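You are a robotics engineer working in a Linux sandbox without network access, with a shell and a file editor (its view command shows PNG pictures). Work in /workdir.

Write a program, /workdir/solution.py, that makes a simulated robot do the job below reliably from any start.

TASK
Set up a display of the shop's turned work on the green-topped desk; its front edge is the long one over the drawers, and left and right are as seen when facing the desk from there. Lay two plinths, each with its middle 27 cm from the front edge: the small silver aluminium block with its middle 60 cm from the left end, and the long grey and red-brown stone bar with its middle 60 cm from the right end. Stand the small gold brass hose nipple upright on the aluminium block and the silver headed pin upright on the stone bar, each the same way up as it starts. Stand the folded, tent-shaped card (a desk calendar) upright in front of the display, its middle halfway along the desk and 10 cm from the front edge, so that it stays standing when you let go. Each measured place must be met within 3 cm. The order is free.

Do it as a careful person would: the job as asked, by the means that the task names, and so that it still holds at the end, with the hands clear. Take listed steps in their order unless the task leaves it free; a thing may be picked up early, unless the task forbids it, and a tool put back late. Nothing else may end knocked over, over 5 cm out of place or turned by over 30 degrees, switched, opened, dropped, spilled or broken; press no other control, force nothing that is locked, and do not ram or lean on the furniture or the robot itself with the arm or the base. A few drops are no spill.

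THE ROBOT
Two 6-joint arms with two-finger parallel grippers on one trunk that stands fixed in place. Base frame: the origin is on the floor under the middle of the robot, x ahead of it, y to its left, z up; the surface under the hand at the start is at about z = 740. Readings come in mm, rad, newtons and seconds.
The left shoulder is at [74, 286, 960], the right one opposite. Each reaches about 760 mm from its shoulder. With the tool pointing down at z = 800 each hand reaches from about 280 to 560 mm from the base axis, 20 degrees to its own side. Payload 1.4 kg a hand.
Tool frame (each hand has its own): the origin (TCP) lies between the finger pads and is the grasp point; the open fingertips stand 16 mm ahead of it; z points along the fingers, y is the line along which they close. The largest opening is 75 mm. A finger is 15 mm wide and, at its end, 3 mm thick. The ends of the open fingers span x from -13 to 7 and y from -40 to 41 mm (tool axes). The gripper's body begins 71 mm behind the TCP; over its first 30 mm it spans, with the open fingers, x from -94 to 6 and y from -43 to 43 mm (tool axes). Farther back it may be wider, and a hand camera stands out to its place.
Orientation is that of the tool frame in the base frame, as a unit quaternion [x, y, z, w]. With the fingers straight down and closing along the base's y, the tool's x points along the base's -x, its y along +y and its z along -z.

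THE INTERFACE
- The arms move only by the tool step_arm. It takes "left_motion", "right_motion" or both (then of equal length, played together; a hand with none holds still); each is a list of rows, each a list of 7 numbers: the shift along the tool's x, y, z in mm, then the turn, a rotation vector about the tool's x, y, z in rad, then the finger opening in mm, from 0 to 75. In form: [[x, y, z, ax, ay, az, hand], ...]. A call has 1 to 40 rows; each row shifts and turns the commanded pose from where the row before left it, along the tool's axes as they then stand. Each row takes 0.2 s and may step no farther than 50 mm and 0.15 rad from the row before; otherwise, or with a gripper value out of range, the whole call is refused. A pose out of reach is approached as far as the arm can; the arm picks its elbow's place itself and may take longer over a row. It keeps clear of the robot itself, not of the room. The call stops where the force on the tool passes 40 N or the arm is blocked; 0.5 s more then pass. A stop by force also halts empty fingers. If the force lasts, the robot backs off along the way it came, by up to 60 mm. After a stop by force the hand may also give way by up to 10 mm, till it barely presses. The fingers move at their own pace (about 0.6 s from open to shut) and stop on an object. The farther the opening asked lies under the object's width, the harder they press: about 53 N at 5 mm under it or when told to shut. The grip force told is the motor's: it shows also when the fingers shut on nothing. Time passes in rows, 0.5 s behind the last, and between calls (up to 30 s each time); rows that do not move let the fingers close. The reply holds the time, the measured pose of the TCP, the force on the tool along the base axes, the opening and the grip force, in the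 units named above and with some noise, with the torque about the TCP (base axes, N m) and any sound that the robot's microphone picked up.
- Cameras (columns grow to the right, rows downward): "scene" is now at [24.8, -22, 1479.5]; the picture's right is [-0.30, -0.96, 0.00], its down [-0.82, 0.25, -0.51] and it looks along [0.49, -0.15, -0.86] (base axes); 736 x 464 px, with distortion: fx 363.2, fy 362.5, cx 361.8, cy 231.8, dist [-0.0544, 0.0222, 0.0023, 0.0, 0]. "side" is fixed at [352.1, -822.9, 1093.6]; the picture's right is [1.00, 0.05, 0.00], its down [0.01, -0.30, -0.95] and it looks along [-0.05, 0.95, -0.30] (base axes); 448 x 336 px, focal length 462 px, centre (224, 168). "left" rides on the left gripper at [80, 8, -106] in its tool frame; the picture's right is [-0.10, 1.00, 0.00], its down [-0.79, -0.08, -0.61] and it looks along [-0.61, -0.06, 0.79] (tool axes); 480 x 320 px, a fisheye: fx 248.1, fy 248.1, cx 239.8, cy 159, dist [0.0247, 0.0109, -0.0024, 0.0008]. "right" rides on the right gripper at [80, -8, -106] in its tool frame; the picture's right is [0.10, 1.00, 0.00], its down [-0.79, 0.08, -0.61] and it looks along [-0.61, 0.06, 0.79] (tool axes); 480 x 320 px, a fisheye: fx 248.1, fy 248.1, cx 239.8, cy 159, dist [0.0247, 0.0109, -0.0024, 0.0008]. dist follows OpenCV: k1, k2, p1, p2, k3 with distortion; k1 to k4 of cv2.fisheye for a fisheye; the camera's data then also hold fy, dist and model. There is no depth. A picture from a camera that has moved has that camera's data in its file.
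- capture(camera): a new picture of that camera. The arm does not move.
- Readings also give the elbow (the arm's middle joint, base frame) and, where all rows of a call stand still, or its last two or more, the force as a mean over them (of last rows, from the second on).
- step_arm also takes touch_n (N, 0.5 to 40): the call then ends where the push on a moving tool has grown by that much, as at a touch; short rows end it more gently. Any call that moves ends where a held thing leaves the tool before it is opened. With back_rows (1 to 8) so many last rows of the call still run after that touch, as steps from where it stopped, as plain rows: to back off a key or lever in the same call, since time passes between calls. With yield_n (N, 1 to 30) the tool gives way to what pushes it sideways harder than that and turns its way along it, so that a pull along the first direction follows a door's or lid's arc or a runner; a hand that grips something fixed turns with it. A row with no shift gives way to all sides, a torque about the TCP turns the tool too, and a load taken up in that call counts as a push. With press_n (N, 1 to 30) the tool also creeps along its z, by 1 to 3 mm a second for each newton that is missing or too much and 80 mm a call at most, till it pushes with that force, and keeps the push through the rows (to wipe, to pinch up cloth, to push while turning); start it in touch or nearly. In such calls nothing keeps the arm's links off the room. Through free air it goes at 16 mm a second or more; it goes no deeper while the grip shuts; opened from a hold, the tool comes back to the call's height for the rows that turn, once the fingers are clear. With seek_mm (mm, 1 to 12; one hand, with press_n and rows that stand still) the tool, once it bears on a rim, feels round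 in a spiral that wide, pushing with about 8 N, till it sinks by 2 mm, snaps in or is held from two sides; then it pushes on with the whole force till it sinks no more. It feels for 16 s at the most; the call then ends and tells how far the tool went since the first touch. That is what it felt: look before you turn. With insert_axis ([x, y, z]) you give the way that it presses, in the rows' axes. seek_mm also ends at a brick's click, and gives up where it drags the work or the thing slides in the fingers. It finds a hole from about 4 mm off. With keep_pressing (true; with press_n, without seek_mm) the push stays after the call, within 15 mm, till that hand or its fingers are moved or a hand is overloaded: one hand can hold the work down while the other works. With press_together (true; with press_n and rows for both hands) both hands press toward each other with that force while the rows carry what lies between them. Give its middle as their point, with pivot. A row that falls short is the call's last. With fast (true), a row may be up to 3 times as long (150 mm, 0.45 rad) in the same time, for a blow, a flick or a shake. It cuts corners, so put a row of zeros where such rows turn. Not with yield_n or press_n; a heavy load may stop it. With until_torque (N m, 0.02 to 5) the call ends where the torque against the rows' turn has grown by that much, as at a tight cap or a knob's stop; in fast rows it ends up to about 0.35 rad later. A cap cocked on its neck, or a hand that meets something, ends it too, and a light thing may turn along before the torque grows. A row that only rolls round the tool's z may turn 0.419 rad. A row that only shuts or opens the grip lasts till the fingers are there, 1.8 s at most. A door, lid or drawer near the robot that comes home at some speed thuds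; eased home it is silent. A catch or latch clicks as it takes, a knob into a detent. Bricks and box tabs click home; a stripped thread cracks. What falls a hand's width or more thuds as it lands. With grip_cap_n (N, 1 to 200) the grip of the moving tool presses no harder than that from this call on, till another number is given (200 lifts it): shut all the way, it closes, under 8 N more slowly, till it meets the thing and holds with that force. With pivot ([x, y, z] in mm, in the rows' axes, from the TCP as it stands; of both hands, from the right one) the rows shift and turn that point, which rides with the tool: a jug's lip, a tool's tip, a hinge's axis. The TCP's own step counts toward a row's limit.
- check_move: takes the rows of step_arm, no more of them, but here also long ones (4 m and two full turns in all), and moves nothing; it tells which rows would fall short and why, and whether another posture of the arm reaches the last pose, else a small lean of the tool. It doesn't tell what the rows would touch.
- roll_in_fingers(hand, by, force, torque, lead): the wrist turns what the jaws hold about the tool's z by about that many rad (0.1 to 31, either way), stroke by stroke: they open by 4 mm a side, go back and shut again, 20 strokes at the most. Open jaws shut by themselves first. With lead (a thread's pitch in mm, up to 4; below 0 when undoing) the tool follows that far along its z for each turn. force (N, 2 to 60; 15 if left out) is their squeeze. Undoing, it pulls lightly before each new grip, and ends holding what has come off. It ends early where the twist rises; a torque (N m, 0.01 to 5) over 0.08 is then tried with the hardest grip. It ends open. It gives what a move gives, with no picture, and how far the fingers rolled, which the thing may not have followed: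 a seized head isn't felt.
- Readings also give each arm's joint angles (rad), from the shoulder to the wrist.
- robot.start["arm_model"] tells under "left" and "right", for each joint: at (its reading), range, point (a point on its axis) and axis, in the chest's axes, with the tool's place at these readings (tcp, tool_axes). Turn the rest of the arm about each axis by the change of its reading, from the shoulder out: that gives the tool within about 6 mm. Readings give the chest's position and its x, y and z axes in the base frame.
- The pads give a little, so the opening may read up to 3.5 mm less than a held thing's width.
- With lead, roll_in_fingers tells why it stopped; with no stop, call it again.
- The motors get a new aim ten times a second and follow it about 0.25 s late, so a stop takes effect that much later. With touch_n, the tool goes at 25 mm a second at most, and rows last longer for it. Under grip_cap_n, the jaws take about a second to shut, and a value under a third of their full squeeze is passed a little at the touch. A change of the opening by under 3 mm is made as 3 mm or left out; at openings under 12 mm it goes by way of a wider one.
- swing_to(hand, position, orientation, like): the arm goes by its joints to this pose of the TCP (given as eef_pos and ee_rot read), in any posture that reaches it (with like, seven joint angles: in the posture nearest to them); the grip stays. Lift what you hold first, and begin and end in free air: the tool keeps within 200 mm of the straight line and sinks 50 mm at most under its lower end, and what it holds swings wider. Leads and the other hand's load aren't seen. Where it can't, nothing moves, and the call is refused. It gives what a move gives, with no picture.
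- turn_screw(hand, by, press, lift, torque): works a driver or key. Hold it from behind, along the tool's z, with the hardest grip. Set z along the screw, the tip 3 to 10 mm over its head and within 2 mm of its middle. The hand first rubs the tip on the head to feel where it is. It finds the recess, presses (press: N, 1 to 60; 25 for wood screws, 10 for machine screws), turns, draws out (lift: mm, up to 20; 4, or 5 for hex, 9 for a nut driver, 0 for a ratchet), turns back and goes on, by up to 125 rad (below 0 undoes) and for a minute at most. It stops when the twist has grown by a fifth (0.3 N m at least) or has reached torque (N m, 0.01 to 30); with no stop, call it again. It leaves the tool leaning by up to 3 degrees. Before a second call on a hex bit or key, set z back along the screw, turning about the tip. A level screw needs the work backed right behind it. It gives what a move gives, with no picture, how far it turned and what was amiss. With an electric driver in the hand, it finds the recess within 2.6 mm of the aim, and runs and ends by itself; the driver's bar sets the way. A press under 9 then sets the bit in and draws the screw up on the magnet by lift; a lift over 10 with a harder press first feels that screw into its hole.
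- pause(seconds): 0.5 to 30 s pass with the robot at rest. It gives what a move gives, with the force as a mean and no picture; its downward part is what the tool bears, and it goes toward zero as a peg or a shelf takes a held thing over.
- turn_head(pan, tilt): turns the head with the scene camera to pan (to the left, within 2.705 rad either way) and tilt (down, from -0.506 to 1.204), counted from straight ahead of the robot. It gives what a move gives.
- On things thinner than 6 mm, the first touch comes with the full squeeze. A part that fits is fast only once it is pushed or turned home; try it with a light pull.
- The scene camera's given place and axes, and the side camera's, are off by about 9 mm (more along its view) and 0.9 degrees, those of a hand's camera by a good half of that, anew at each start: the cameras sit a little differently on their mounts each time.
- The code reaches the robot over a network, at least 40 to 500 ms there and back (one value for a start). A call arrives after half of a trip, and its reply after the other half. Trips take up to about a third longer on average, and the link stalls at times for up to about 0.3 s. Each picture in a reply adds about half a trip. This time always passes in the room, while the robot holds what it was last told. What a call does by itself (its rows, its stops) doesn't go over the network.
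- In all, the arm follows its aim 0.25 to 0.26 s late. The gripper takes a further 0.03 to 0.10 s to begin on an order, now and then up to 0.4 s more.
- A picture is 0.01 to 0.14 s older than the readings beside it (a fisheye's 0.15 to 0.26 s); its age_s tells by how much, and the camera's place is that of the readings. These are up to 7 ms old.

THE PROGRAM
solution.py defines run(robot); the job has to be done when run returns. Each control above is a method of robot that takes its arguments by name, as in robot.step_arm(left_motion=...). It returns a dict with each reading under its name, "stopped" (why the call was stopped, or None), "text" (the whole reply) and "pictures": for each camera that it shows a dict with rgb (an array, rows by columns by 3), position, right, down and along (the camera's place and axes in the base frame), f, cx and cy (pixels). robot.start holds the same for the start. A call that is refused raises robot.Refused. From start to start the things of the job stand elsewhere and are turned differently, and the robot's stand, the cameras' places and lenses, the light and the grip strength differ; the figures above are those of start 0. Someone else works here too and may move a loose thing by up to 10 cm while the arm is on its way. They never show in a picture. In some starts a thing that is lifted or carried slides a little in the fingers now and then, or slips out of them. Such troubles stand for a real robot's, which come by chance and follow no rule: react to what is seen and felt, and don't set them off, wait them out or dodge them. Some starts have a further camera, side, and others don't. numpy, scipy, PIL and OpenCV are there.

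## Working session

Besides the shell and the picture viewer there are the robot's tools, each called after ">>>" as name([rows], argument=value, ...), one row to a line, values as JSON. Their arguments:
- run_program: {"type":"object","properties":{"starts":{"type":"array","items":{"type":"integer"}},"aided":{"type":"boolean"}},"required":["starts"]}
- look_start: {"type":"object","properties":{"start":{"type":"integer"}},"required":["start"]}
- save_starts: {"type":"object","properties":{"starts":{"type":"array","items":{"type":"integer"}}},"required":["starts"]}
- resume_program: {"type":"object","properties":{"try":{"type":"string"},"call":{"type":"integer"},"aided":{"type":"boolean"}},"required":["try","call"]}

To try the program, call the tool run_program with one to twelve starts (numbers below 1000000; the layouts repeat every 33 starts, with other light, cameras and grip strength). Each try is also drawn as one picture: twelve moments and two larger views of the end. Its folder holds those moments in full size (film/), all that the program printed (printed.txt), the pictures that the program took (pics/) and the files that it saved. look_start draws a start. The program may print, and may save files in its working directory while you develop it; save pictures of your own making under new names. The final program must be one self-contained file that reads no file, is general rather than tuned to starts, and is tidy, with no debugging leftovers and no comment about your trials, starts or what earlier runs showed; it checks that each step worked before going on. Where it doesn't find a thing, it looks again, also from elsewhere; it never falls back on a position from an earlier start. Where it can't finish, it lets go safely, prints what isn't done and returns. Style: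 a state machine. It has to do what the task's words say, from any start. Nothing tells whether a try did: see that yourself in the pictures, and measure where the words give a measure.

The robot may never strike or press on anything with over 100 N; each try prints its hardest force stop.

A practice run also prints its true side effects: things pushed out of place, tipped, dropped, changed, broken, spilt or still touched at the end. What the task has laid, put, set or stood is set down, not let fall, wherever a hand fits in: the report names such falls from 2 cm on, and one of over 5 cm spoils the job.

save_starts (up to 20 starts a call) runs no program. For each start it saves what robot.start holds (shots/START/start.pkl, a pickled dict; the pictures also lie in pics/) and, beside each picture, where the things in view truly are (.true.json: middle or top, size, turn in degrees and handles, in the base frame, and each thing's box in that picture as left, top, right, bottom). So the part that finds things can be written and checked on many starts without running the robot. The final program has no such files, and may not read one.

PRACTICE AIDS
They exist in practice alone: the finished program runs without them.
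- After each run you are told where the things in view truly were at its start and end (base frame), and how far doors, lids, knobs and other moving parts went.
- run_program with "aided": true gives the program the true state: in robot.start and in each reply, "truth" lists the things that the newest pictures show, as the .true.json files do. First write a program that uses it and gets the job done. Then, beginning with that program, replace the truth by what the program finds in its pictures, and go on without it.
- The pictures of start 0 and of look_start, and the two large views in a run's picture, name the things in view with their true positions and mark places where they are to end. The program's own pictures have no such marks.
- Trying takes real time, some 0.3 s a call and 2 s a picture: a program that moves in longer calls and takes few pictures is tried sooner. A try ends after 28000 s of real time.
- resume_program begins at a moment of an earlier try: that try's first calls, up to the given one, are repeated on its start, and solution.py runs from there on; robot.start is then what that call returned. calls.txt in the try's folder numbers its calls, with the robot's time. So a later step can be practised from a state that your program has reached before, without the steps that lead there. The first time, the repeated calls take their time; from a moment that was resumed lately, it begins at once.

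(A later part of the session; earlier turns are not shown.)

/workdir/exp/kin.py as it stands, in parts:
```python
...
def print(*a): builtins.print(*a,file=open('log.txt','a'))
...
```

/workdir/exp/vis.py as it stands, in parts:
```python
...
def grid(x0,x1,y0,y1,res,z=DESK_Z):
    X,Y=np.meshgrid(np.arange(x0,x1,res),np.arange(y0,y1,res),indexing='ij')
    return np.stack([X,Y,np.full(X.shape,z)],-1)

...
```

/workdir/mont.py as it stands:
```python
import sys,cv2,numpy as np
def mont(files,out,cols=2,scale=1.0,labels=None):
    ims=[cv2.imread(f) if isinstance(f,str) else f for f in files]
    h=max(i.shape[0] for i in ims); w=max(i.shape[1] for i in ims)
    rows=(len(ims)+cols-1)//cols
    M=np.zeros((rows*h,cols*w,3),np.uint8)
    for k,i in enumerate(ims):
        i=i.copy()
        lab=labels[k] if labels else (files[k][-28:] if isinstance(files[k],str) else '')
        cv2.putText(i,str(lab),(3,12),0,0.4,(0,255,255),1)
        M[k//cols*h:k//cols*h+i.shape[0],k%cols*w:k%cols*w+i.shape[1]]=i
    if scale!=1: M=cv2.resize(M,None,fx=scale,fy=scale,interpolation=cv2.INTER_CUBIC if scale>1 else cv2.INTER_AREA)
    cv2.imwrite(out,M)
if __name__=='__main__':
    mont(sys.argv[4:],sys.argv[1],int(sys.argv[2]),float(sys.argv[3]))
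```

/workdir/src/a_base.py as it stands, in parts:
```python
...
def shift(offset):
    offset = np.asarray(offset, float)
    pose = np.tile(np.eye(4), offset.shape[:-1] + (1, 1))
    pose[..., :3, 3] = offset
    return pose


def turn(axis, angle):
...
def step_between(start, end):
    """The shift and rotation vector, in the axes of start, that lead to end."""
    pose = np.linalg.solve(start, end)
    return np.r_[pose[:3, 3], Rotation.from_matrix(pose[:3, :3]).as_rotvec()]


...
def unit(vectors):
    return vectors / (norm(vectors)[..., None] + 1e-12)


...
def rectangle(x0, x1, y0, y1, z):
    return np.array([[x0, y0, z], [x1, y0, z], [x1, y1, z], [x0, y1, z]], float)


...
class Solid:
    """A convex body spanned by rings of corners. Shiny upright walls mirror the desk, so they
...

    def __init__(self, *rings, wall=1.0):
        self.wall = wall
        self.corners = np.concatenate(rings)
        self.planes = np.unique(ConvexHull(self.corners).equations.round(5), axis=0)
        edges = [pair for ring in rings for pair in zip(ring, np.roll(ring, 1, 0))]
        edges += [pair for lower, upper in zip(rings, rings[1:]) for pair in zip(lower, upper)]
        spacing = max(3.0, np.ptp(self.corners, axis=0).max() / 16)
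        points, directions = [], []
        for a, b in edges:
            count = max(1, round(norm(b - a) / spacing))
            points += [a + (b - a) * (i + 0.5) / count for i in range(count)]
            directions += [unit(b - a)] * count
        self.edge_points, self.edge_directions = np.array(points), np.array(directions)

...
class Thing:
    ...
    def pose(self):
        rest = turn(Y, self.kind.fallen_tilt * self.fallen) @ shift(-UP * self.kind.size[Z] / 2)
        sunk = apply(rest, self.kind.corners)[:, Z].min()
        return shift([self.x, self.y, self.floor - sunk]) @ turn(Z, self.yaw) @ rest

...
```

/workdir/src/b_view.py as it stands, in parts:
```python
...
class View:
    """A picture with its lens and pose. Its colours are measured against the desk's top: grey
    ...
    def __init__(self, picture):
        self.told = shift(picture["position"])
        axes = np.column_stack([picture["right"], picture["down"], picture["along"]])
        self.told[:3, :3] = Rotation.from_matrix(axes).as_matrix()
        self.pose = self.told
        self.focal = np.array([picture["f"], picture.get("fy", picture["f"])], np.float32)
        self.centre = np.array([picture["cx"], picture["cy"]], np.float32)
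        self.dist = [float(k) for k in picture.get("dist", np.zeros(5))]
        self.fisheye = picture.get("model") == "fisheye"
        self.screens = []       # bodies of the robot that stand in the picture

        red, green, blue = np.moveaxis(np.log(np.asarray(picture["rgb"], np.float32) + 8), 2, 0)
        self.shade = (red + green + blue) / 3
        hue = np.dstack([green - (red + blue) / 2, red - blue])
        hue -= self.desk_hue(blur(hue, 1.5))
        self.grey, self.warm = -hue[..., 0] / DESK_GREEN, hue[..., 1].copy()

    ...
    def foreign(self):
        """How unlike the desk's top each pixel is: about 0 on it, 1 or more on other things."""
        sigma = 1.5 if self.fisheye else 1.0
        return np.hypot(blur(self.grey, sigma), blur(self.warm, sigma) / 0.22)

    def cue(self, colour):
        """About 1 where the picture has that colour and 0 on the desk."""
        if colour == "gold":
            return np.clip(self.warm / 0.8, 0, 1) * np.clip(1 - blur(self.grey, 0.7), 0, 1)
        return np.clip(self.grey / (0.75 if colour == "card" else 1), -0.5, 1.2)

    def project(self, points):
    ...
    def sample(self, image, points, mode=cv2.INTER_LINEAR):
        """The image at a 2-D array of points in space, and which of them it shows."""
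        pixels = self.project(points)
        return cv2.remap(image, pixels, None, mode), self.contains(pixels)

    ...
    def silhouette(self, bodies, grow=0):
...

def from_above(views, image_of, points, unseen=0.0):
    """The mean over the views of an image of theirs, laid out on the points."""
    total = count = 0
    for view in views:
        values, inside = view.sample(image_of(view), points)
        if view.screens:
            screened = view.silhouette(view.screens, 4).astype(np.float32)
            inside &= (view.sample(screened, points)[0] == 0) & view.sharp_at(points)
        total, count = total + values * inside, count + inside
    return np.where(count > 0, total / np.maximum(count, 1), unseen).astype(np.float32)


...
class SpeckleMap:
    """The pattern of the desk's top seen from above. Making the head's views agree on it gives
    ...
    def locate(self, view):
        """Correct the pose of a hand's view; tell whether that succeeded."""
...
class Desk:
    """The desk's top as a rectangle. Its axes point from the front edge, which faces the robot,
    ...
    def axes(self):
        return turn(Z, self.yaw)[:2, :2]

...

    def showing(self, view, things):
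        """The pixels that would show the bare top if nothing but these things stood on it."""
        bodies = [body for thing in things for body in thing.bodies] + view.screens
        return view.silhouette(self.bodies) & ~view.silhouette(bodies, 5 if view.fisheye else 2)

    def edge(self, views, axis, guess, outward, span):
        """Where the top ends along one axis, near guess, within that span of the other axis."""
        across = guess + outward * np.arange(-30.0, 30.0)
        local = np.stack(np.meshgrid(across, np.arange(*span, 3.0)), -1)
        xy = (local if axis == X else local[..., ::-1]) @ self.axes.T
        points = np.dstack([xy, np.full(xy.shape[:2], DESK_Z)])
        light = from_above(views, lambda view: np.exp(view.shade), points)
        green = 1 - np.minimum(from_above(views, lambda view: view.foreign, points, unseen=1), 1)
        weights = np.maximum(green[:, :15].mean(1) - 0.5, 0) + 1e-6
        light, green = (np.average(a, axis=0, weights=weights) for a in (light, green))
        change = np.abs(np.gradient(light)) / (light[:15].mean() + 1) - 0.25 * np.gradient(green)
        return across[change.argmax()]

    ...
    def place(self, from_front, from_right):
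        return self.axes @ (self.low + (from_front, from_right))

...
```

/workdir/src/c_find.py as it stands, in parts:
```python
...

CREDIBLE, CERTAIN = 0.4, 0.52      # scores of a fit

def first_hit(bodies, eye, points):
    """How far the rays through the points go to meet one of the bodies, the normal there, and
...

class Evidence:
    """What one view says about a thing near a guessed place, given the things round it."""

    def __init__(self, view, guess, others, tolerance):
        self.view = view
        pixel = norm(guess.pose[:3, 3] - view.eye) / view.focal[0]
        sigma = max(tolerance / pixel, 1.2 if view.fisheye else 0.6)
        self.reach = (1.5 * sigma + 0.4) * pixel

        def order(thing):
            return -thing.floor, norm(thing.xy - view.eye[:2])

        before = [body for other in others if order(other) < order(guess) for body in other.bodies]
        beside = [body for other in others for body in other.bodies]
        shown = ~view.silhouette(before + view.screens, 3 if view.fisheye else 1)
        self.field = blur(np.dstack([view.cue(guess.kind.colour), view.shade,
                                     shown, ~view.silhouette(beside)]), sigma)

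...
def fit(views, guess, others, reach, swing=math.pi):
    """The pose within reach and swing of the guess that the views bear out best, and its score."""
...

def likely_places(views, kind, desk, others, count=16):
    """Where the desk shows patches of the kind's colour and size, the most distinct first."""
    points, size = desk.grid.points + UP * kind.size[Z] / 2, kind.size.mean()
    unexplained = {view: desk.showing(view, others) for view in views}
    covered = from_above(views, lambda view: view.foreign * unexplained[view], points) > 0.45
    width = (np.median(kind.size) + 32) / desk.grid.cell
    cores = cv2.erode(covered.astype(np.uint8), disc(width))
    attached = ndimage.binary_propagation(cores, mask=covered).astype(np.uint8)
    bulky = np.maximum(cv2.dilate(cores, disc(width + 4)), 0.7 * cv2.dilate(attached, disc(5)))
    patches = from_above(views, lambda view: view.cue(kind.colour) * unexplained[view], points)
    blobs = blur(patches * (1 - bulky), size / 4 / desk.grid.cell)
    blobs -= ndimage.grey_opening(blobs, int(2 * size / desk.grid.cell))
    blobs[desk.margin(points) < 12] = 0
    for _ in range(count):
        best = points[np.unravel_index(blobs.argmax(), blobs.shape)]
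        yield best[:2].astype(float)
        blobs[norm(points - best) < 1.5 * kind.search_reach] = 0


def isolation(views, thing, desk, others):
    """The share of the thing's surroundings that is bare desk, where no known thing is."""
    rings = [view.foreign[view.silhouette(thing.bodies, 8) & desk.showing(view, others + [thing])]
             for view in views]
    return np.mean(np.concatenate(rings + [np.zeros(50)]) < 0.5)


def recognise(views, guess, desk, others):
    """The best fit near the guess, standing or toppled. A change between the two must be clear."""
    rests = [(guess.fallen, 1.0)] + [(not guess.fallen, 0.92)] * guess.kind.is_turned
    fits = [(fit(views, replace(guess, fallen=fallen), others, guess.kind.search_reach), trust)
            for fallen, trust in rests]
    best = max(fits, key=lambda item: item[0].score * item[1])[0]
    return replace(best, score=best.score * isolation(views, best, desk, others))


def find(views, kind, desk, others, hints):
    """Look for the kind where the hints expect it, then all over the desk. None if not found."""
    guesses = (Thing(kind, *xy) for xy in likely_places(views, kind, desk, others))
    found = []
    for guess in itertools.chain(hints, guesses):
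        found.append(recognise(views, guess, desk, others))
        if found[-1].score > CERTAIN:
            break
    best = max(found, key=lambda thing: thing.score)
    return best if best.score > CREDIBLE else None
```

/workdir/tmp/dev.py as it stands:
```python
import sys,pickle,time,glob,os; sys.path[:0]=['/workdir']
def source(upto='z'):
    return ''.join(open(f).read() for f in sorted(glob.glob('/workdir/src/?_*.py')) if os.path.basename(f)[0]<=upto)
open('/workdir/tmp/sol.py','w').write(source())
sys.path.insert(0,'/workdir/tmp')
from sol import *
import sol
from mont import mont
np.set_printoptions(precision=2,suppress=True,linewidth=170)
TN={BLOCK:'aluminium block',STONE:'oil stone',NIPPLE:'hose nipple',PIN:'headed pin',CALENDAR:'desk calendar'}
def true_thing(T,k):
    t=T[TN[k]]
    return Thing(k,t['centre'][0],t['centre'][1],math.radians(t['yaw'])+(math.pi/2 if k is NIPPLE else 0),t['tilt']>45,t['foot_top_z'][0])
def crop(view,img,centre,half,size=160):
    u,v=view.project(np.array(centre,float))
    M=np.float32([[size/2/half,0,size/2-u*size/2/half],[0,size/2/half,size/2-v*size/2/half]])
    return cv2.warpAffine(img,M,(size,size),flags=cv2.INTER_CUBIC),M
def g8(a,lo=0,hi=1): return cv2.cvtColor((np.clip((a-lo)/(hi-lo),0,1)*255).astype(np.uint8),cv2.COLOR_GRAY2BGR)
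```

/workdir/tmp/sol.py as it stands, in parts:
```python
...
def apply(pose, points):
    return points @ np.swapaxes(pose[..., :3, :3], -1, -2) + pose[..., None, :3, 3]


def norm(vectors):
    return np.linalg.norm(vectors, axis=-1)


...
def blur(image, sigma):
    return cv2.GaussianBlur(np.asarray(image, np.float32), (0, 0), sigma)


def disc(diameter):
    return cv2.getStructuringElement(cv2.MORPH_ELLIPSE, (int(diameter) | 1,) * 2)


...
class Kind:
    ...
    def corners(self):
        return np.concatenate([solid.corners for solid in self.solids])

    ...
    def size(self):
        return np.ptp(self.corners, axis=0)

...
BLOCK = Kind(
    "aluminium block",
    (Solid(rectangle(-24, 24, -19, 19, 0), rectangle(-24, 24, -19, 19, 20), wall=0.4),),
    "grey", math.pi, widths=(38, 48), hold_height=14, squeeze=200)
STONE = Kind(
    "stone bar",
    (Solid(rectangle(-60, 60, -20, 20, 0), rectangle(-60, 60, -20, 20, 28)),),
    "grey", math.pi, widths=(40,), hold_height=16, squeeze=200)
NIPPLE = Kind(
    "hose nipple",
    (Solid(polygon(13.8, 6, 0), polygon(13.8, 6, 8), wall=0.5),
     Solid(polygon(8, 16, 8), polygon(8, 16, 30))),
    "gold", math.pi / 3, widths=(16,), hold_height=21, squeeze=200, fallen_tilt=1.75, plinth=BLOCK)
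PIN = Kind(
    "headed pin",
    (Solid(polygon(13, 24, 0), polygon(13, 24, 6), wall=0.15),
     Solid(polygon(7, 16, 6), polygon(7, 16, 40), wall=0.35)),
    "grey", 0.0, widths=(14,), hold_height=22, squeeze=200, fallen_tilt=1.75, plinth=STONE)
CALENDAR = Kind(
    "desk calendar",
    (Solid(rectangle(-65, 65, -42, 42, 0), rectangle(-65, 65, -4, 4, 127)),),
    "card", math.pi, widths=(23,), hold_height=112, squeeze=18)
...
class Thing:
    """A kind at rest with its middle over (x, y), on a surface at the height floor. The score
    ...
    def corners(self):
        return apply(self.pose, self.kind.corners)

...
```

```bash
cd /workdir; python - <<'E'
s=open('/workdir/src/c_find.py').read()
s=s.replace('''    cores = cv2.erode(covered.astype(np.uint8), disc(width))
    attached = ndimage.binary_propagation(cores, mask=covered).astype(np.uint8)
    bulky = np.maximum(cv2.dilate(cores, disc(width + 4)), 0.7 * cv2.dilate(attached, disc(5)))
''','''    bulky = cv2.dilate(cv2.erode(covered.astype(np.uint8), disc(width)), disc(width + 6))
''')
s=s.replace('''    blobs -= ndimage.grey_opening(blobs, int(2 * size / desk.grid.cell))
''','''    blobs -= ndimage.grey_opening(blobs, int(2 * size / desk.grid.cell))
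    if kind.is_turned:
        blobs /= 1 + 20 * blur(covered, width / 2)
''')
a=s.index('def isolation'); b=s.index('def recognise')
s=s[:a]+'''def distinctness(views, thing, desk, others):
    """1 if the desk is hidden within the thing's outline and bare round it, less if not."""
    within, around = [np.ones(1)], [np.zeros(50)]
    for view in views:
        within.append(view.foreign[view.silhouette(thing.bodies) & desk.showing(view, others)])
        around.append(view.foreign[view.silhouette(thing.bodies, 8) & desk.showing(view, others + [thing])])
    return min(1.0, np.mean(np.concatenate(within) > 0.25) / 0.7) ** 2 * np.mean(np.concatenate(around) < 0.5)


'''+s[b:].replace('isolation(','distinctness(')
open('/workdir/src/c_find.py','w').write(s)
E
cat > tmp/t.py <<'E'
from dev import *
for f in sorted(glob.glob('runs/00[456]*/log.pkl')):
    L=pickle.load(open(f,'rb'))
    S=[l for l in L if l['tag']=='survey']; V=[View(l['pic']) for l in S]; M=SpeckleMap(V); D=Desk(V)
    out=[]; others=[]
    for k in (CALENDAR,STONE,BLOCK,NIPPLE,PIN):
        t=true_thing(S[3]['T'],k); t0=time.time()
        C=list(likely_places(V,k,D,others,10))
        R=[recognise(V,Thing(k,*c),D,others) for c in C]
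        good=[(i,round(float(r.score),2)) for i,r in enumerate(R) if norm(r.xy-t.xy)<5]
        bad=max([(round(float(r.score),2),int(norm(r.xy-t.xy))) for r in R if norm(r.xy-t.xy)>=5])
        out.append(f"{good[:1]} {bad}")
        others.append(t)
    print(f[5:15],' | '.join(out))
E
python tmp/t.py
```

```text
004_start0 [(1, 0.76)] (0.44, 6) | [(1, 0.78)] (0.41, 20) | [(2, 0.74)] (0.45, 507) | [(0, 0.86)] (0.55, 596) | [(0, 0.52)] (0.41, 551)
004_start1 [(1, 0.54)] (0.31, 12) | [(0, 0.74)] (0.45, 63) | [(1, 0.77)] (0.47, 415) | [(0, 0.84)] (0.79, 5) | [(0, 0.42)] (0.45, 370)
004_start2 [(1, 0.75)] (0.68, 5) | [(0, 0.69)] (0.43, 407) | [(1, 0.75)] (0.56, 5) | [(0, 0.87)] (0.56, 10) | [(0, 0.53)] (0.44, 348)
005_start7 [(1, 0.81)] (0.64, 6) | [(0, 0.77)] (0.43, 24) | [(1, 0.79)] (0.46, 435) | [(0, 0.86)] (0.18, 485) | [(0, 0.6)] (0.43, 450)
006_start3 [(1, 0.78)] (0.37, 6) | [(0, 0.71)] (0.38, 22) | [(1, 0.81)] (0.3, 751) | [(0, 0.89)] (0.11, 502) | [(0, 0.42)] (0.46, 402)
006_start4 [(1, 0.73)] (0.31, 309) | [(0, 0.75)] (0.39, 534) | [(1, 0.79)] (0.48, 11) | [(0, 0.91)] (0.28, 121) | [(0, 0.63)] (0.43, 682)
006_start5 [(1, 0.69)] (0.3, 176) | [(0, 0.74)] (0.42, 477) | [(0, 0.79)] (0.56, 9) | [(0, 0.92)] (0.49, 511) | [(0, 0.57)] (0.43, 461)
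006_start6 [(0, 0.62)] (0.41, 9) | [(0, 0.74)] (0.44, 432) | [(1, 0.73)] (0.46, 470) | [(0, 0.87)] (0.75, 6) | [(0, 0.55)] (0.21, 889)
006_start8 [(1, 0.77)] (0.43, 7) | [(0, 0.72)] (0.48, 8) | [(2, 0.8)] (0.32, 810) | [(0, 0.93)] (0.52, 6) | [(0, 0.65)] (0.47, 385)
006_start9 [(1, 0.78)] (0.52, 5) | [(0, 0.79)] (0.41, 397) | [(0, 0.76)] (0.47, 387) | [(0, 0.87)] (0.08, 271) | [(0, 0.32)] (0.47, 401)
```

```bash
cd /workdir; cat >> tmp/dev.py <<'E'
def show(view,pic,thing,half=None,size=160,extra=()):
    c=thing.corners.mean(0); half=half or max(20,thing.kind.size.max()*1.0*view.focal[0]/norm(c-view.eye))
    im,M=crop(view,pic['rgb'][...,::-1].copy(),c,half,size)
    for t,col in [(thing,(0,0,255))]+[(e,(0,255,0)) for e in extra]:
        for s_,p in t.bodies:
            for q in view.project(apply(p,s_.edge_points))@M[:,:2].T+M[:,2]:
                cv2.circle(im,(int(q[0]),int(q[1])),0,col,-1)
    return im
E
cat > tmp/t.py <<'E'
from dev import *
ims=[];lab=[]
for f in sorted(glob.glob('runs/00[456]*/log.pkl'))[:4]:
    L=pickle.load(open(f,'rb'))
    S=[l for l in L if l['tag']=='survey']; V=[View(l['pic']) for l in S]; M=SpeckleMap(V); D=Desk(V)
    out=[]; others=[]
    for k in (CALENDAR,STONE,BLOCK,NIPPLE,PIN):
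        t=true_thing(S[3]['T'],k); t0=time.time()
        C=list(likely_places(V,k,D,others,10))
        R=[recognise(V,Thing(k,*c),D,others) for c in C]
        for r in sorted([r for r in R if norm(r.xy-t.xy)>30],key=lambda r:-r.score)[:2]:
            ims.append(show(V[3],S[3]['pic'],r,size=140)); lab.append(f"{k.name[:5]} {r.score:.2f} {'F' if r.fallen else ''}")
        others.append(t)
mont(ims,'tmp/a.png',10,labels=lab)
E
python tmp/t.py
```

```text
(no output)
```

View /workdir/tmp/a.png

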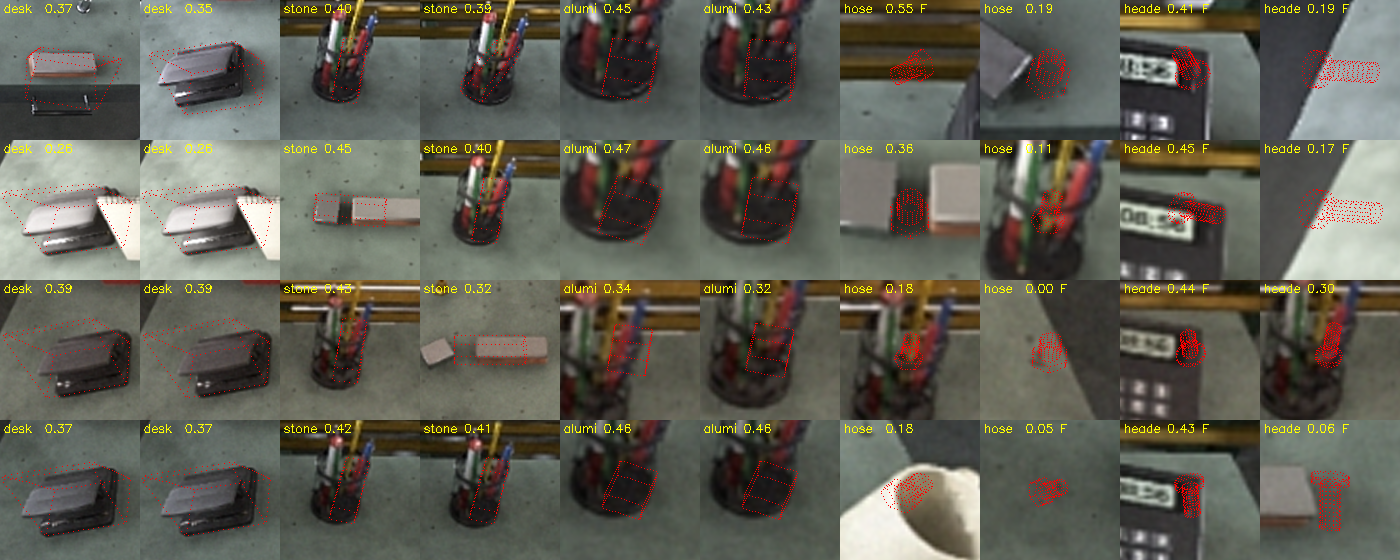

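```bash
cd /workdir; python - <<'E'
s=open('/workdir/src/c_find.py').read()
a=s.index('def distinctness'); b=s.index('def find(')
s=s[:a]+'''def distinctness(views, thing, desk, others):
    """1 if the desk is hidden within the thing's outline and bare round it, less if not."""
    area, amiss = 1.0, 0.0
    for view in views:
        within = view.silhouette(thing.bodies)
        around = view.silhouette(thing.bodies, 5 * view.fringe // 2) & view.beside(others + [thing])
        area += within.sum()
        amiss += np.where(view.silhouette(desk.bodies), 1, 0.3)[around & (view.foreign > 0.5)].sum()
        if not thing.kind.is_turned:
            amiss += (view.foreign[within] < 0.2).sum()
    return 1 / (1 + 3 * amiss / area)


def recognise(views, guess, desk, others):
    """The best fit near the guess, standing or toppled. A change between the two must be clear."""
    reach = guess.kind.search_reach
    best = fit(views, guess, others, reach)
    if norm(best.xy - guess.xy) > 0.8 * reach:
        best = fit(views, best, others, reach)
    if guess.kind.is_turned:
        changed = fit(views, replace(best, fallen=not best.fallen), others, reach)
        if changed.score > 1.08 * best.score:
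            best = changed
    return replace(best, score=best.score * distinctness(views, best, desk, others))


'''+s[b:]
s=s.replace("desk.showing(view, others)","view.silhouette(desk.bodies) & view.beside(others)").replace("3 if view.fisheye else 1)","view.fringe // 2)")
open('/workdir/src/c_find.py','w').write(s)
s=open('/workdir/src/b_view.py').read()
a=s.index('    def showing'); b=s.index('    def edge(')
s=s[:a]+s[b:]
s=s.replace('''

def from_above''','''
    def beside(self, things):
        """The pixels that are well clear of these things and of the robot."""
        bodies = [body for thing in things for body in thing.bodies]
        return ~self.silhouette(bodies + self.screens, self.fringe)


def from_above''',1)
s=s.replace('''        self.screens = []       # bodies''','''        self.fringe = 5 if self.fisheye else 2      # pixels over which an edge is smeared
        self.screens = []                           # bodies''')
open('/workdir/src/b_view.py','w').write(s)
E
cat > tmp/t.py <<'E'
from dev import *
for f in sorted(glob.glob('runs/00[456]*/log.pkl')):
    L=pickle.load(open(f,'rb'))
    S=[l for l in L if l['tag']=='survey']; V=[View(l['pic']) for l in S]; M=SpeckleMap(V); D=Desk(V)
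    out=[]; others=[]
    for k in (CALENDAR,STONE,BLOCK,NIPPLE,PIN):
        t=true_thing(S[3]['T'],k); t0=time.time()
        C=list(likely_places(V,k,D,others,8))
        R=[recognise(V,Thing(k,*c),D,others) for c in C]
        good=[(i,round(float(r.score),2)) for i,r in enumerate(R) if norm(r.xy-t.xy)<5]
        bad=max([(round(float(r.score),2),int(norm(r.xy-t.xy))) for r in R if norm(r.xy-t.xy)>=5])
        out.append(f"{good[:1]} {bad}")
        others.append(t)
    print(f[5:15],' | '.join(out))
E
python tmp/t.py
```

```text
004_start0 [(1, 0.76)] (0.24, 339) | [(1, 0.77)] (0.31, 527) | [(2, 0.65)] (0.29, 508) | [(0, 0.86)] (0.33, 228) | [(0, 0.56)] (0.26, 619)
004_start1 [(1, 0.58)] (0.27, 146) | [(0, 0.75)] (0.39, 61) | [(1, 0.58)] (0.3, 419) | [(0, 0.84)] (0.36, 257) | [(0, 0.58)] (0.25, 360)
004_start2 [(1, 0.74)] (0.25, 279) | [(0, 0.69)] (0.31, 407) | [(1, 0.51)] (0.19, 506) | [(0, 0.87)] (0.21, 142) | [(0, 0.54)] (0.22, 320)
005_start7 [(1, 0.8)] (0.25, 275) | [(0, 0.77)] (0.3, 488) | [(1, 0.62)] (0.28, 434) | [(0, 0.86)] (0.24, 371) | [(0, 0.6)] (0.22, 450)
006_start3 [(1, 0.77)] (0.22, 400) | [(0, 0.7)] (0.29, 492) | [(1, 0.65)] (0.21, 751) | [(0, 0.89)] (0.19, 172) | [(0, 0.58)] (0.26, 392)
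006_start4 [(1, 0.73)] (0.28, 309) | [(0, 0.76)] (0.32, 532) | [(1, 0.66)] (0.2, 839) | [(0, 0.91)] (0.28, 121) | [(0, 0.63)] (0.31, 172)
006_start5 [(1, 0.72)] (0.31, 176) | [(0, 0.74)] (0.31, 477) | [(0, 0.56)] (0.23, 632) | [(0, 0.92)] (0.25, 337) | [(0, 0.57)] (0.24, 461)
006_start6 [(0, 0.66)] (0.35, 314) | [(0, 0.73)] (0.3, 443) | [(1, 0.59)] (0.27, 470) | [(0, 0.87)] (0.25, 85) | [(0, 0.55)] (0.25, 739)
006_start8 [(1, 0.76)] (0.26, 229) | [(0, 0.73)] (0.3, 485) | [(2, 0.69)] (0.24, 810) | [(0, 0.93)] (0.27, 164) | [(0, 0.65)] (0.38, 433)
006_start9 [(1, 0.78)] (0.29, 266) | [(0, 0.79)] (0.3, 401) | [(0, 0.57)] (0.3, 388) | [(0, 0.87)] (0.32, 271) | [(0, 0.55)] (0.26, 451)
```

```bash
cd /workdir; python - <<'E'
s=open('/workdir/src/c_find.py').read()
a=s.index('class Evidence'); b=s.index('def likely_places')
s=s[:a]+'''def lattice(reach, pace, axes):
    """All offsets up to reach along each of the axes."""
    ticks = np.arange(-round(reach / pace), round(reach / pace) + 1) * pace
    return np.array(list(itertools.product(ticks, repeat=len(axes)))) @ np.array(axes)


class Evidence:
    """What one view says about the outline of something of a given colour near a place. Bodies
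    before it hide the outline; against bodies behind it only a step in brightness counts."""

    def __init__(self, view, colour, place, tolerance, before=(), behind=()):
        self.view = view
        pixel = norm(place - view.eye) / view.focal[0]
        sigma = max(tolerance / pixel, view.fringe / 4)
        self.reach = (1.5 * sigma + 0.5) * pixel
        shown = ~view.silhouette(before, view.fringe // 2)
        plain = ~view.silhouette([] if colour == "gold" else behind)
        self.field = blur(np.dstack([view.cue(colour), view.shade, shown, plain]), sigma)

    @classmethod
    def about(cls, view, thing, others, tolerance):
        def order(item):
            return -item.floor, norm(item.xy - view.eye[:2])

        before = [other for other in others if order(other) < order(thing)]
        return cls(view, thing.kind.colour, thing.pose[:3, 3], tolerance,
                   bodies_of(before) + view.screens, bodies_of(others))

    def weigh(self, bodies, offsets):
        """For each offset of the bodies: how well steps in colour and in brightness agree with
        their edges, from 0 to about 1, and the share of the edges that can be judged."""
        eye = self.view.eye
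        points = np.concatenate([apply(pose, solid.edge_points) for solid, pose in bodies])
        along = np.concatenate([solid.edge_directions @ pose[:3, :3].T for solid, pose in bodies])
        across = unit(np.cross(points - eye, along))
        probes = np.concatenate([points, points + 0.4 * across, points - 0.4 * across])
        depth, normal, share = (np.split(a, 3) for a in first_hit(bodies, eye, probes))
        edge = (depth[0] > norm(points - eye) - 0.5) & (norm(normal[1] - normal[2]) > 0.7)
        step = (share[1] - share[2])[edge]

        (a, a_inside), (b, b_inside) = (
            self.view.sample(self.field, (points + side * across)[edge] + offsets[:, None])
            for side in (self.reach, -self.reach))
        shown = a[..., 2] * b[..., 2] * (a_inside & b_inside)
        plain = shown * a[..., 3] * b[..., 3] / (step @ step)
        colour = (plain * (a[..., 0] - b[..., 0])) @ step
        light = (shown * np.minimum(np.abs(a[..., 1] - b[..., 1]) / 0.25, 1)).mean(1)
        return np.array([0.6 * colour + 0.4 * light, 0.6 * plain @ step ** 2 + 0.4 * shown.mean(1)])


def scores_from(agreement, judged):
    return agreement / np.maximum(judged, max(0.35, 0.8 * judged.max()))


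def fit(views, guess, others, reach, swing=math.pi):
    """The pose within reach and swing of the guess that the views bear out best."""
    kind = guess.kind
    swing = min(swing, (math.tau if guess.fallen else kind.symmetry) / 2)
    for pace in (max(2.0, kind.size.max() / 30), 0.7):
        evidence = [Evidence.about(view, guess, others, pace / 2) for view in views]
        offsets, turn_pace = lattice(reach, pace, np.eye(3)[:2]), 3 * pace / kind.size.max()
        trials = []
        for yaw in guess.yaw + lattice(swing, turn_pace, [1]):
            thing = replace(guess, yaw=yaw)
            scores = scores_from(*sum(item.weigh(thing.bodies, offsets) for item in evidence))
            x, y = thing.xy + offsets[scores.argmax(), :2]
            trials.append(replace(thing, x=x, y=y, score=scores.max()))
        guess = max(trials, key=lambda trial: trial.score)
        reach, swing = 1.5 * pace, min(swing, turn_pace)
    return guess


'''+s[b:]
s=s.replace("        if not thing.kind.is_turned:\n            amiss","        if all(solid.wall == 1 for solid in thing.kind.solids):\n            amiss").replace("0.4, 0.52 ","0.42, 0.52")
open('/workdir/src/c_find.py','w').write(s)
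s=open('/workdir/src/b_view.py').read()
s=s.replace('''        bodies = [body for thing in things for body in thing.bodies]
        return ~self.silhouette(bodies + self.screens''','''        return ~self.silhouette(bodies_of(things) + self.screens''')
open('/workdir/src/b_view.py','w').write(s)
s=open('/workdir/src/a_base.py').read()
s+='''def bodies_of(things):
    return [body for thing in things for body in thing.bodies]


'''
open('/workdir/src/a_base.py','w').write(s)
E
cat > src/d_arm.py <<'E'
# ---------------------------------------------------------------- the arms

JOINT_LOW = np.array([-2.583, -1.536, 0.035, -1.536, 0.035, -2.059])
JOINT_HIGH = np.array([3.019, 2.059, 3.054, 1.536, 3.107, 2.059])
PARKED = np.array([-1.57, -0.02, 1.85, 1.32, 1.57, 0.0])    # folded, out of the head's sight

# Cross-sections of a finger, with its pad in the plane y = 0, from the tip to the root.
FINGER_RINGS = [rectangle(x, 7, 0, thickness, z)
                for x, thickness, z in ((-2, 3, 15), (-14, 7, 0), (-34, 14, -20), (-80, 30, -50))]
FINGER, FINGERTIP = Solid(*FINGER_RINGS), Solid(FINGER_RINGS[0], FINGER_RINGS[2])
PALM = Solid(rectangle(-94, 6, -50, 50, -100), rectangle(-94, 6, -50, 50, -55))


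def fingers(solid, tool, opening):
    return [(solid, tool @ np.diag([1, side, 1, 1]) @ shift([0, opening / 2, 0])) for side in (1, -1)]


class Linkage:
    """The geometry of one arm; sign is 1 for the left one and -1 for the right one."""

    SHOULDER, UPPER_ARM, FOREARM, WRIST, HAND = 20, 264, (245, 0, 60), 74, (44, 0, 166.3)

    def __init__(self, sign):
        self.sign, self.base = sign, np.array([60.0, 300.0 * sign, 960.0])

    def frames(self, joints):
        """The poses of the forearm's far end, of the wrist and of the tool."""
        q, sign, right = np.moveaxis(joints, -1, 0), self.sign, math.pi / 2
        shoulder = shift(self.base) @ turn(Z, -sign * q[0]) @ shift([self.SHOULDER, 0, 0])
        elbow = shoulder @ turn(Y, q[1]) @ shift([0, 0, self.UPPER_ARM])
        forearm = elbow @ turn(Y, q[2] - right) @ shift(self.FOREARM)
        wrist = forearm @ turn(Y, q[3]) @ shift([self.WRIST, 0, 0])
        flange = wrist @ turn(Z, sign * (q[4] - right)) @ turn(X, -sign * q[5])
        return forearm, wrist, flange @ turn(Y, right) @ shift(self.HAND)

    def tool(self, joints):
        return self.frames(joints)[2]

    def solve(self, poses):
        """The joint angles for tool poses, and by how many mm the poses are within reach."""
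        wrist = poses[..., :3, 3] - poses[..., :3, :3] @ self.HAND - self.base
        heading = np.arctan2(wrist[..., Y], wrist[..., X])
        hand = turn(Z, -heading) @ poses @ turn(Y, -math.pi / 2)
        pitch = np.arctan2(-hand[..., Z, X], hand[..., X, X])
        yaw = np.arcsin(np.clip(hand[..., Y, X], -1, 1))
        roll = np.arctan2(-hand[..., Y, Z], hand[..., Y, Y])

        out = norm(wrist[..., :2]) - self.SHOULDER - self.WRIST * np.cos(pitch)
        up = wrist[..., Z] + self.WRIST * np.sin(pitch)
        span, a, b = np.hypot(out, up), self.UPPER_ARM, norm(self.FOREARM)
        bend = np.arccos(np.clip((span ** 2 - a * a - b * b) / (2 * a * b), -1, 0.99))
        shoulder = np.arctan2(out, up) - np.arctan2(b * np.sin(bend), a + b * np.cos(bend))
        elbow = bend + math.atan2(self.FOREARM[Z], self.FOREARM[X])
        joints = np.stack([-self.sign * heading, shoulder, elbow, pitch - shoulder - elbow + math.pi / 2,
                           math.pi / 2 + self.sign * yaw, -self.sign * roll], -1)
        room = np.minimum(joints - JOINT_LOW, JOINT_HIGH - joints).min(-1)
        return joints, np.minimum(a + b - span, 100 * (room - 0.03))


E
cat > tmp/t.py <<'E'
from dev import *
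def meas(r,side):
    P=shift(r[side+'_eef_pos']); P[:3,:3]=Rotation.from_quat(r[side+'_ee_rot']).as_matrix(); return P
OFF=lattice(11,1.0,np.eye(3))
data=[]
for f in sorted(glob.glob('runs/00[456]*/log.pkl')):
    L=pickle.load(open(f,'rb'))
    S=[l for l in L if l['tag']=='survey']; V=[View(l['pic']) for l in S]; M=SpeckleMap(V)
    for side,sg in (('left',1),('right',-1)):
        K=Linkage(sg); H=[l for l in L if l['cam']==side]
        if not H: continue
        E=[];acc=0;each=[];seq=[]
        mount=np.linalg.solve(meas(H[0]['r'],side),View(H[0]['pic']).told)
        for l in H:
            q=np.delete(l['r'][side+'_joint angles'],2); P=meas(l['r'],side)
            E.append(np.r_[step_between(K.tool(q),P)[:3],abs(K.solve(K.tool(q))[0]-q).max()])
            v=View(l['pic']); ok=M.locate(v); op=l['r'][side+'_opening']
            if ok: seq.append((q,v.pose))
            if op>35:
                v.pose=mount; t0=time.time()
                sc=Evidence(v,'grey',np.zeros(3),0.5).weigh(fingers(FINGERTIP,np.eye(4),op),OFF)[0]; acc=acc+sc; each.append(OFF[sc.argmax()]); dt=time.time()-t0
        o=OFF[acc.argmax()]
        print(f[5:15],side,'fk',np.abs(E).max(0),'off',o,round(acc.max()/len(each),2),'dev',np.abs(each-o).max(0),np.std(each,0),round(dt,2))
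        data.append((sg,[(q,P@np.linalg.inv(mount)@shift(o)) for q,P in seq]))
pickle.dump(data,open('tmp/bias.pkl','wb'))
E
python tmp/t.py
```

```text
004_start0 left fk [0.53 0.4  0.68 0.  ] off [-8.  1.  8.] 0.37 dev [1. 1. 5.] [0.77 0.54 2.57] 0.22
004_start0 right fk [0.35 0.3  0.45 0.  ] off [-3. -2. -4.] 0.36 dev [2. 0. 3.] [0.92 0.   1.34] 0.2
004_start1 left fk [0.56 0.45 0.3  0.  ] off [-3.  1. -2.] 0.37 dev [5. 3. 9.] [1.64 0.92 3.13] 0.2
004_start1 right fk [0.4  0.42 0.48 0.  ] off [-3.  3. -2.] 0.33 dev [5. 2. 9.] [1.94 0.66 3.91] 0.27
004_start2 left fk [0.48 0.49 0.4  0.  ] off [-3. -2.  2.] 0.37 dev [2. 1. 8.] [0.94 0.45 3.01] 0.21
004_start2 right fk [0.37 0.67 0.59 0.  ] off [ 3. -2. -8.] 0.35 dev [12.  5. 18.] [3.75 1.66 5.64] 0.29
005_start7 left fk [0.15 0.07 0.55 0.  ] off [-1.  0.  0.] 0.38 dev [1. 1. 3.] [0.71 0.43 2.17] 0.19
005_start7 right fk [0.46 0.43 0.48 0.  ] off [-4. -1. -5.] 0.39 dev [1. 0. 2.] [0.48 0.   1.  ] 0.19
006_start3 left fk [0.54 0.38 0.49 0.  ] off [-2.  3. -2.] 0.41 dev [1. 0. 2.] [0.4 0.  1.1] 0.2
006_start4 left fk [0.53 0.44 0.73 0.  ] off [ 1.  3. -5.] 0.43 dev [2. 1. 5.] [0.75 0.49 2.45] 0.2
006_start5 left fk [0.52 0.86 0.59 0.  ] off [-1. -3. -4.] 0.41 dev [2. 1. 7.] [0.75 0.4  2.64] 0.19
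006_start6 left fk [0.68 0.37 0.31 0.  ] off [-5. -3.  0.] 0.41 dev [2. 0. 7.] [0.8  0.   2.64] 0.21
006_start8 left fk [0.45 0.47 0.37 0.  ] off [-1.  0. -6.] 0.43 dev [1. 0. 3.] [0.63 0.   1.6 ] 0.2
006_start9 left fk [0.52 0.65 0.67 0.  ] off [-5.  3. -3.] 0.41 dev [1. 0. 3.] [0.4  0.   1.47] 0.21
```

```bash
cd /workdir; cat >> tmp/dev.py <<'E'
def meas(r,side):
    P=shift(r[side+'_eef_pos']); P[:3,:3]=Rotation.from_quat(r[side+'_ee_rot']).as_matrix(); return P
E
cat > tmp/t2.py <<'E'
from dev import *
ims=[]
for f,i,o in (('runs/005_start7',13,[-4,-1,-5]),('runs/006_start8',5,[-1,0,-6])):
    l=pickle.load(open(f+'/log.pkl','rb'))[i]; side=l['cam']; v=View(l['pic']); v.pose=np.linalg.solve(meas(l['r'],side),v.told); op=l['r'][side+'_opening']
    for s_,p in fingers(FINGERTIP,shift(o),op):
        im,M=crop(v,cv2.convertScaleAbs(l['pic']['rgb'][...,::-1].copy(),alpha=1.7),p[:3,3],45,360); im2=im.copy()
        for q in v.project(apply(p,s_.edge_points))@M[:,:2].T+M[:,2]: cv2.circle(im,(int(q[0]),int(q[1])),1,(0,0,255),-1)
        ims+=[im2,im]
mont(ims,'tmp/a.png',4)
E
python tmp/t2.py
```

```text
(no output)
```

View /workdir/tmp/a.png

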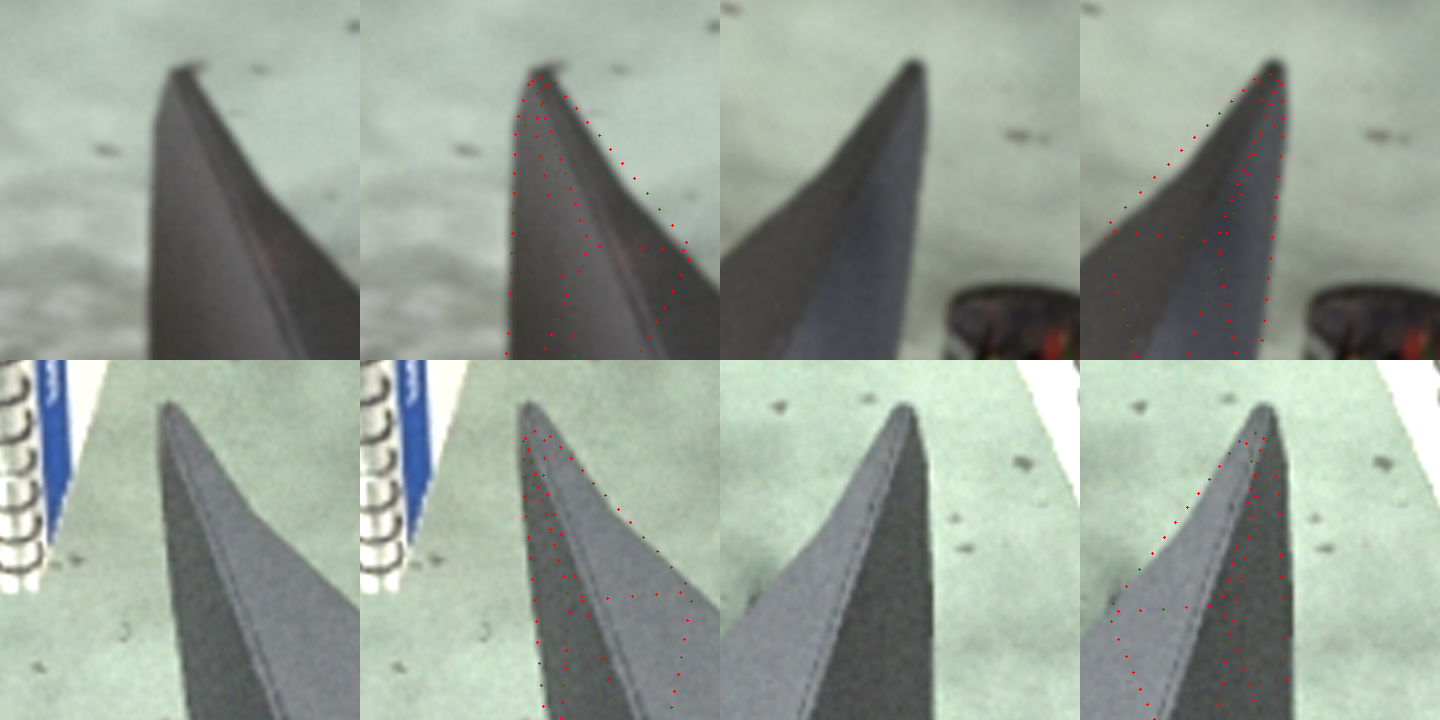

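```bash
cd /workdir; python - <<'E'
s=open('/workdir/src/a_base.py').read()
s=s.replace("def __init__(self, *rings, wall=1.0):","def __init__(self, *rings, wall=1.0, spacing=3.0):").replace("spacing = max(3.0, np.ptp","spacing = max(spacing, np.ptp")
open('/workdir/src/a_base.py','w').write(s)
E
cat > tmp/t2.py <<'E'
from dev import *
from scipy.optimize import minimize
sets=[]
for f in sorted(glob.glob('runs/00[456]*/log.pkl')):
    L=pickle.load(open(f,'rb'))
    for side in ('left','right'):
        H=[l for l in L if l['cam']==side and l['r'][side+'_opening']>35 and l['tag']!='open']
        if not H: continue
        mount=np.linalg.solve(meas(H[0]['r'],side),View(H[0]['pic']).told)
        groups={}
        for l in H:
            v=View(l['pic']); v.pose=mount; e=Evidence(v,'grey',np.zeros(3),0.5)
            groups.setdefault(round(l['r'][side+'_opening']),[]).append((e,l))
        G=[]
        for op,g in groups.items():
            e=g[0][0]; e.field=np.median([x.field for x,_ in g],axis=0); G.append((np.mean([l['r'][side+'_opening'] for _,l in g]),e,np.median([l['pic']['rgb'] for _,l in g],axis=0).astype(np.uint8)))
        sets.append(G)
print([[round(g[0],1) for g in G] for G in sets])
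def shape(p): return Solid(rectangle(p[0],5,0,p[1],16),rectangle(p[2],p[3],0,p[4],11),rectangle(p[5],p[6],0,p[7],-8),spacing=1.5)
def sc(G,S,O): return np.mean([e.weigh(fingers(S,np.eye(4),op),O)[0] for op,e,_ in G],axis=0)
p=np.array([0,2.5,-6,6,4,-20,7,9.])
OFF=lattice(10,1.0,np.eye(3)); F=lattice(1.5,0.5,np.eye(3))
O=[OFF[sc(G,shape(p),OFF).argmax()] for G in sets]
def total(p):
    S=shape(p); R=[sc(G,S,o+F) for G,o in zip(sets,O)]
    return np.mean([r.max() for r in R]),[o+F[r.argmax()] for o,r in zip(O,R)]
best,O=total(p)
for it in range(8):
    for i,st in enumerate([1.5,.4,1.5,1,.4,2,1,.5]):
        for d in (st,-st):
            q=p.copy(); q[i]+=d; s,o=total(q)
            if s>best: best,p,O=s,q,o
print(p,best); print(np.array(O).T,np.mean(O,0),np.std(O,0))
ims=[]
for G,o in list(zip(sets,O))[1::2][:6]:
    op,e,rgb=G[0]; v=e.view
    for s_,P in fingers(shape(p),shift(o),op):
        im,M=crop(v,cv2.convertScaleAbs(rgb[...,::-1].copy(),alpha=1.7),P[:3,3]+[0,0,6],28,240)
        for q in v.project(apply(P,s_.edge_points))@M[:,:2].T+M[:,2]: cv2.circle(im,(int(q[0]),int(q[1])),0,(0,0,255),-1)
        ims+=[im]
mont(ims,'tmp/a.png',6)
E
python tmp/t2.py
```

```text
[[np.float64(75.0), np.float64(50.0)], [np.float64(75.0), np.float64(50.0)], [np.float64(75.0), np.float64(50.0)], [np.float64(75.0), np.float64(50.0)], [np.float64(74.9), np.float64(49.9)], [np.float64(74.9), np.float64(49.9)], [np.float64(75.0)], [np.float64(75.0)], [np.float64(50.0)], [np.float64(50.1)], [np.float64(50.0)], [np.float64(50.0)], [np.float64(50.0)], [np.float64(50.0)]]
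[  1.5   3.3  -6.    6.    3.6 -20.    5.    8.5] 0.4883418488144338
[[-6.5 -1.  -1.5 -1.5 -1.5  5.   1.  -3.5 -0.5  2.5  2.  -4.5  0.  -4. ]
 [ 1.  -2.   1.   3.5 -2.  -1.5  0.5 -1.   3.   2.5 -2.5 -3.   0.   3. ]
 [11.  -2.5  1.5  0.5  4.5 -5.   2.5 -2.5  3.  -0.5 -3.   8.5  0.   3. ]] [-1.    0.18  1.5 ] [2.94 2.15 4.27]
```

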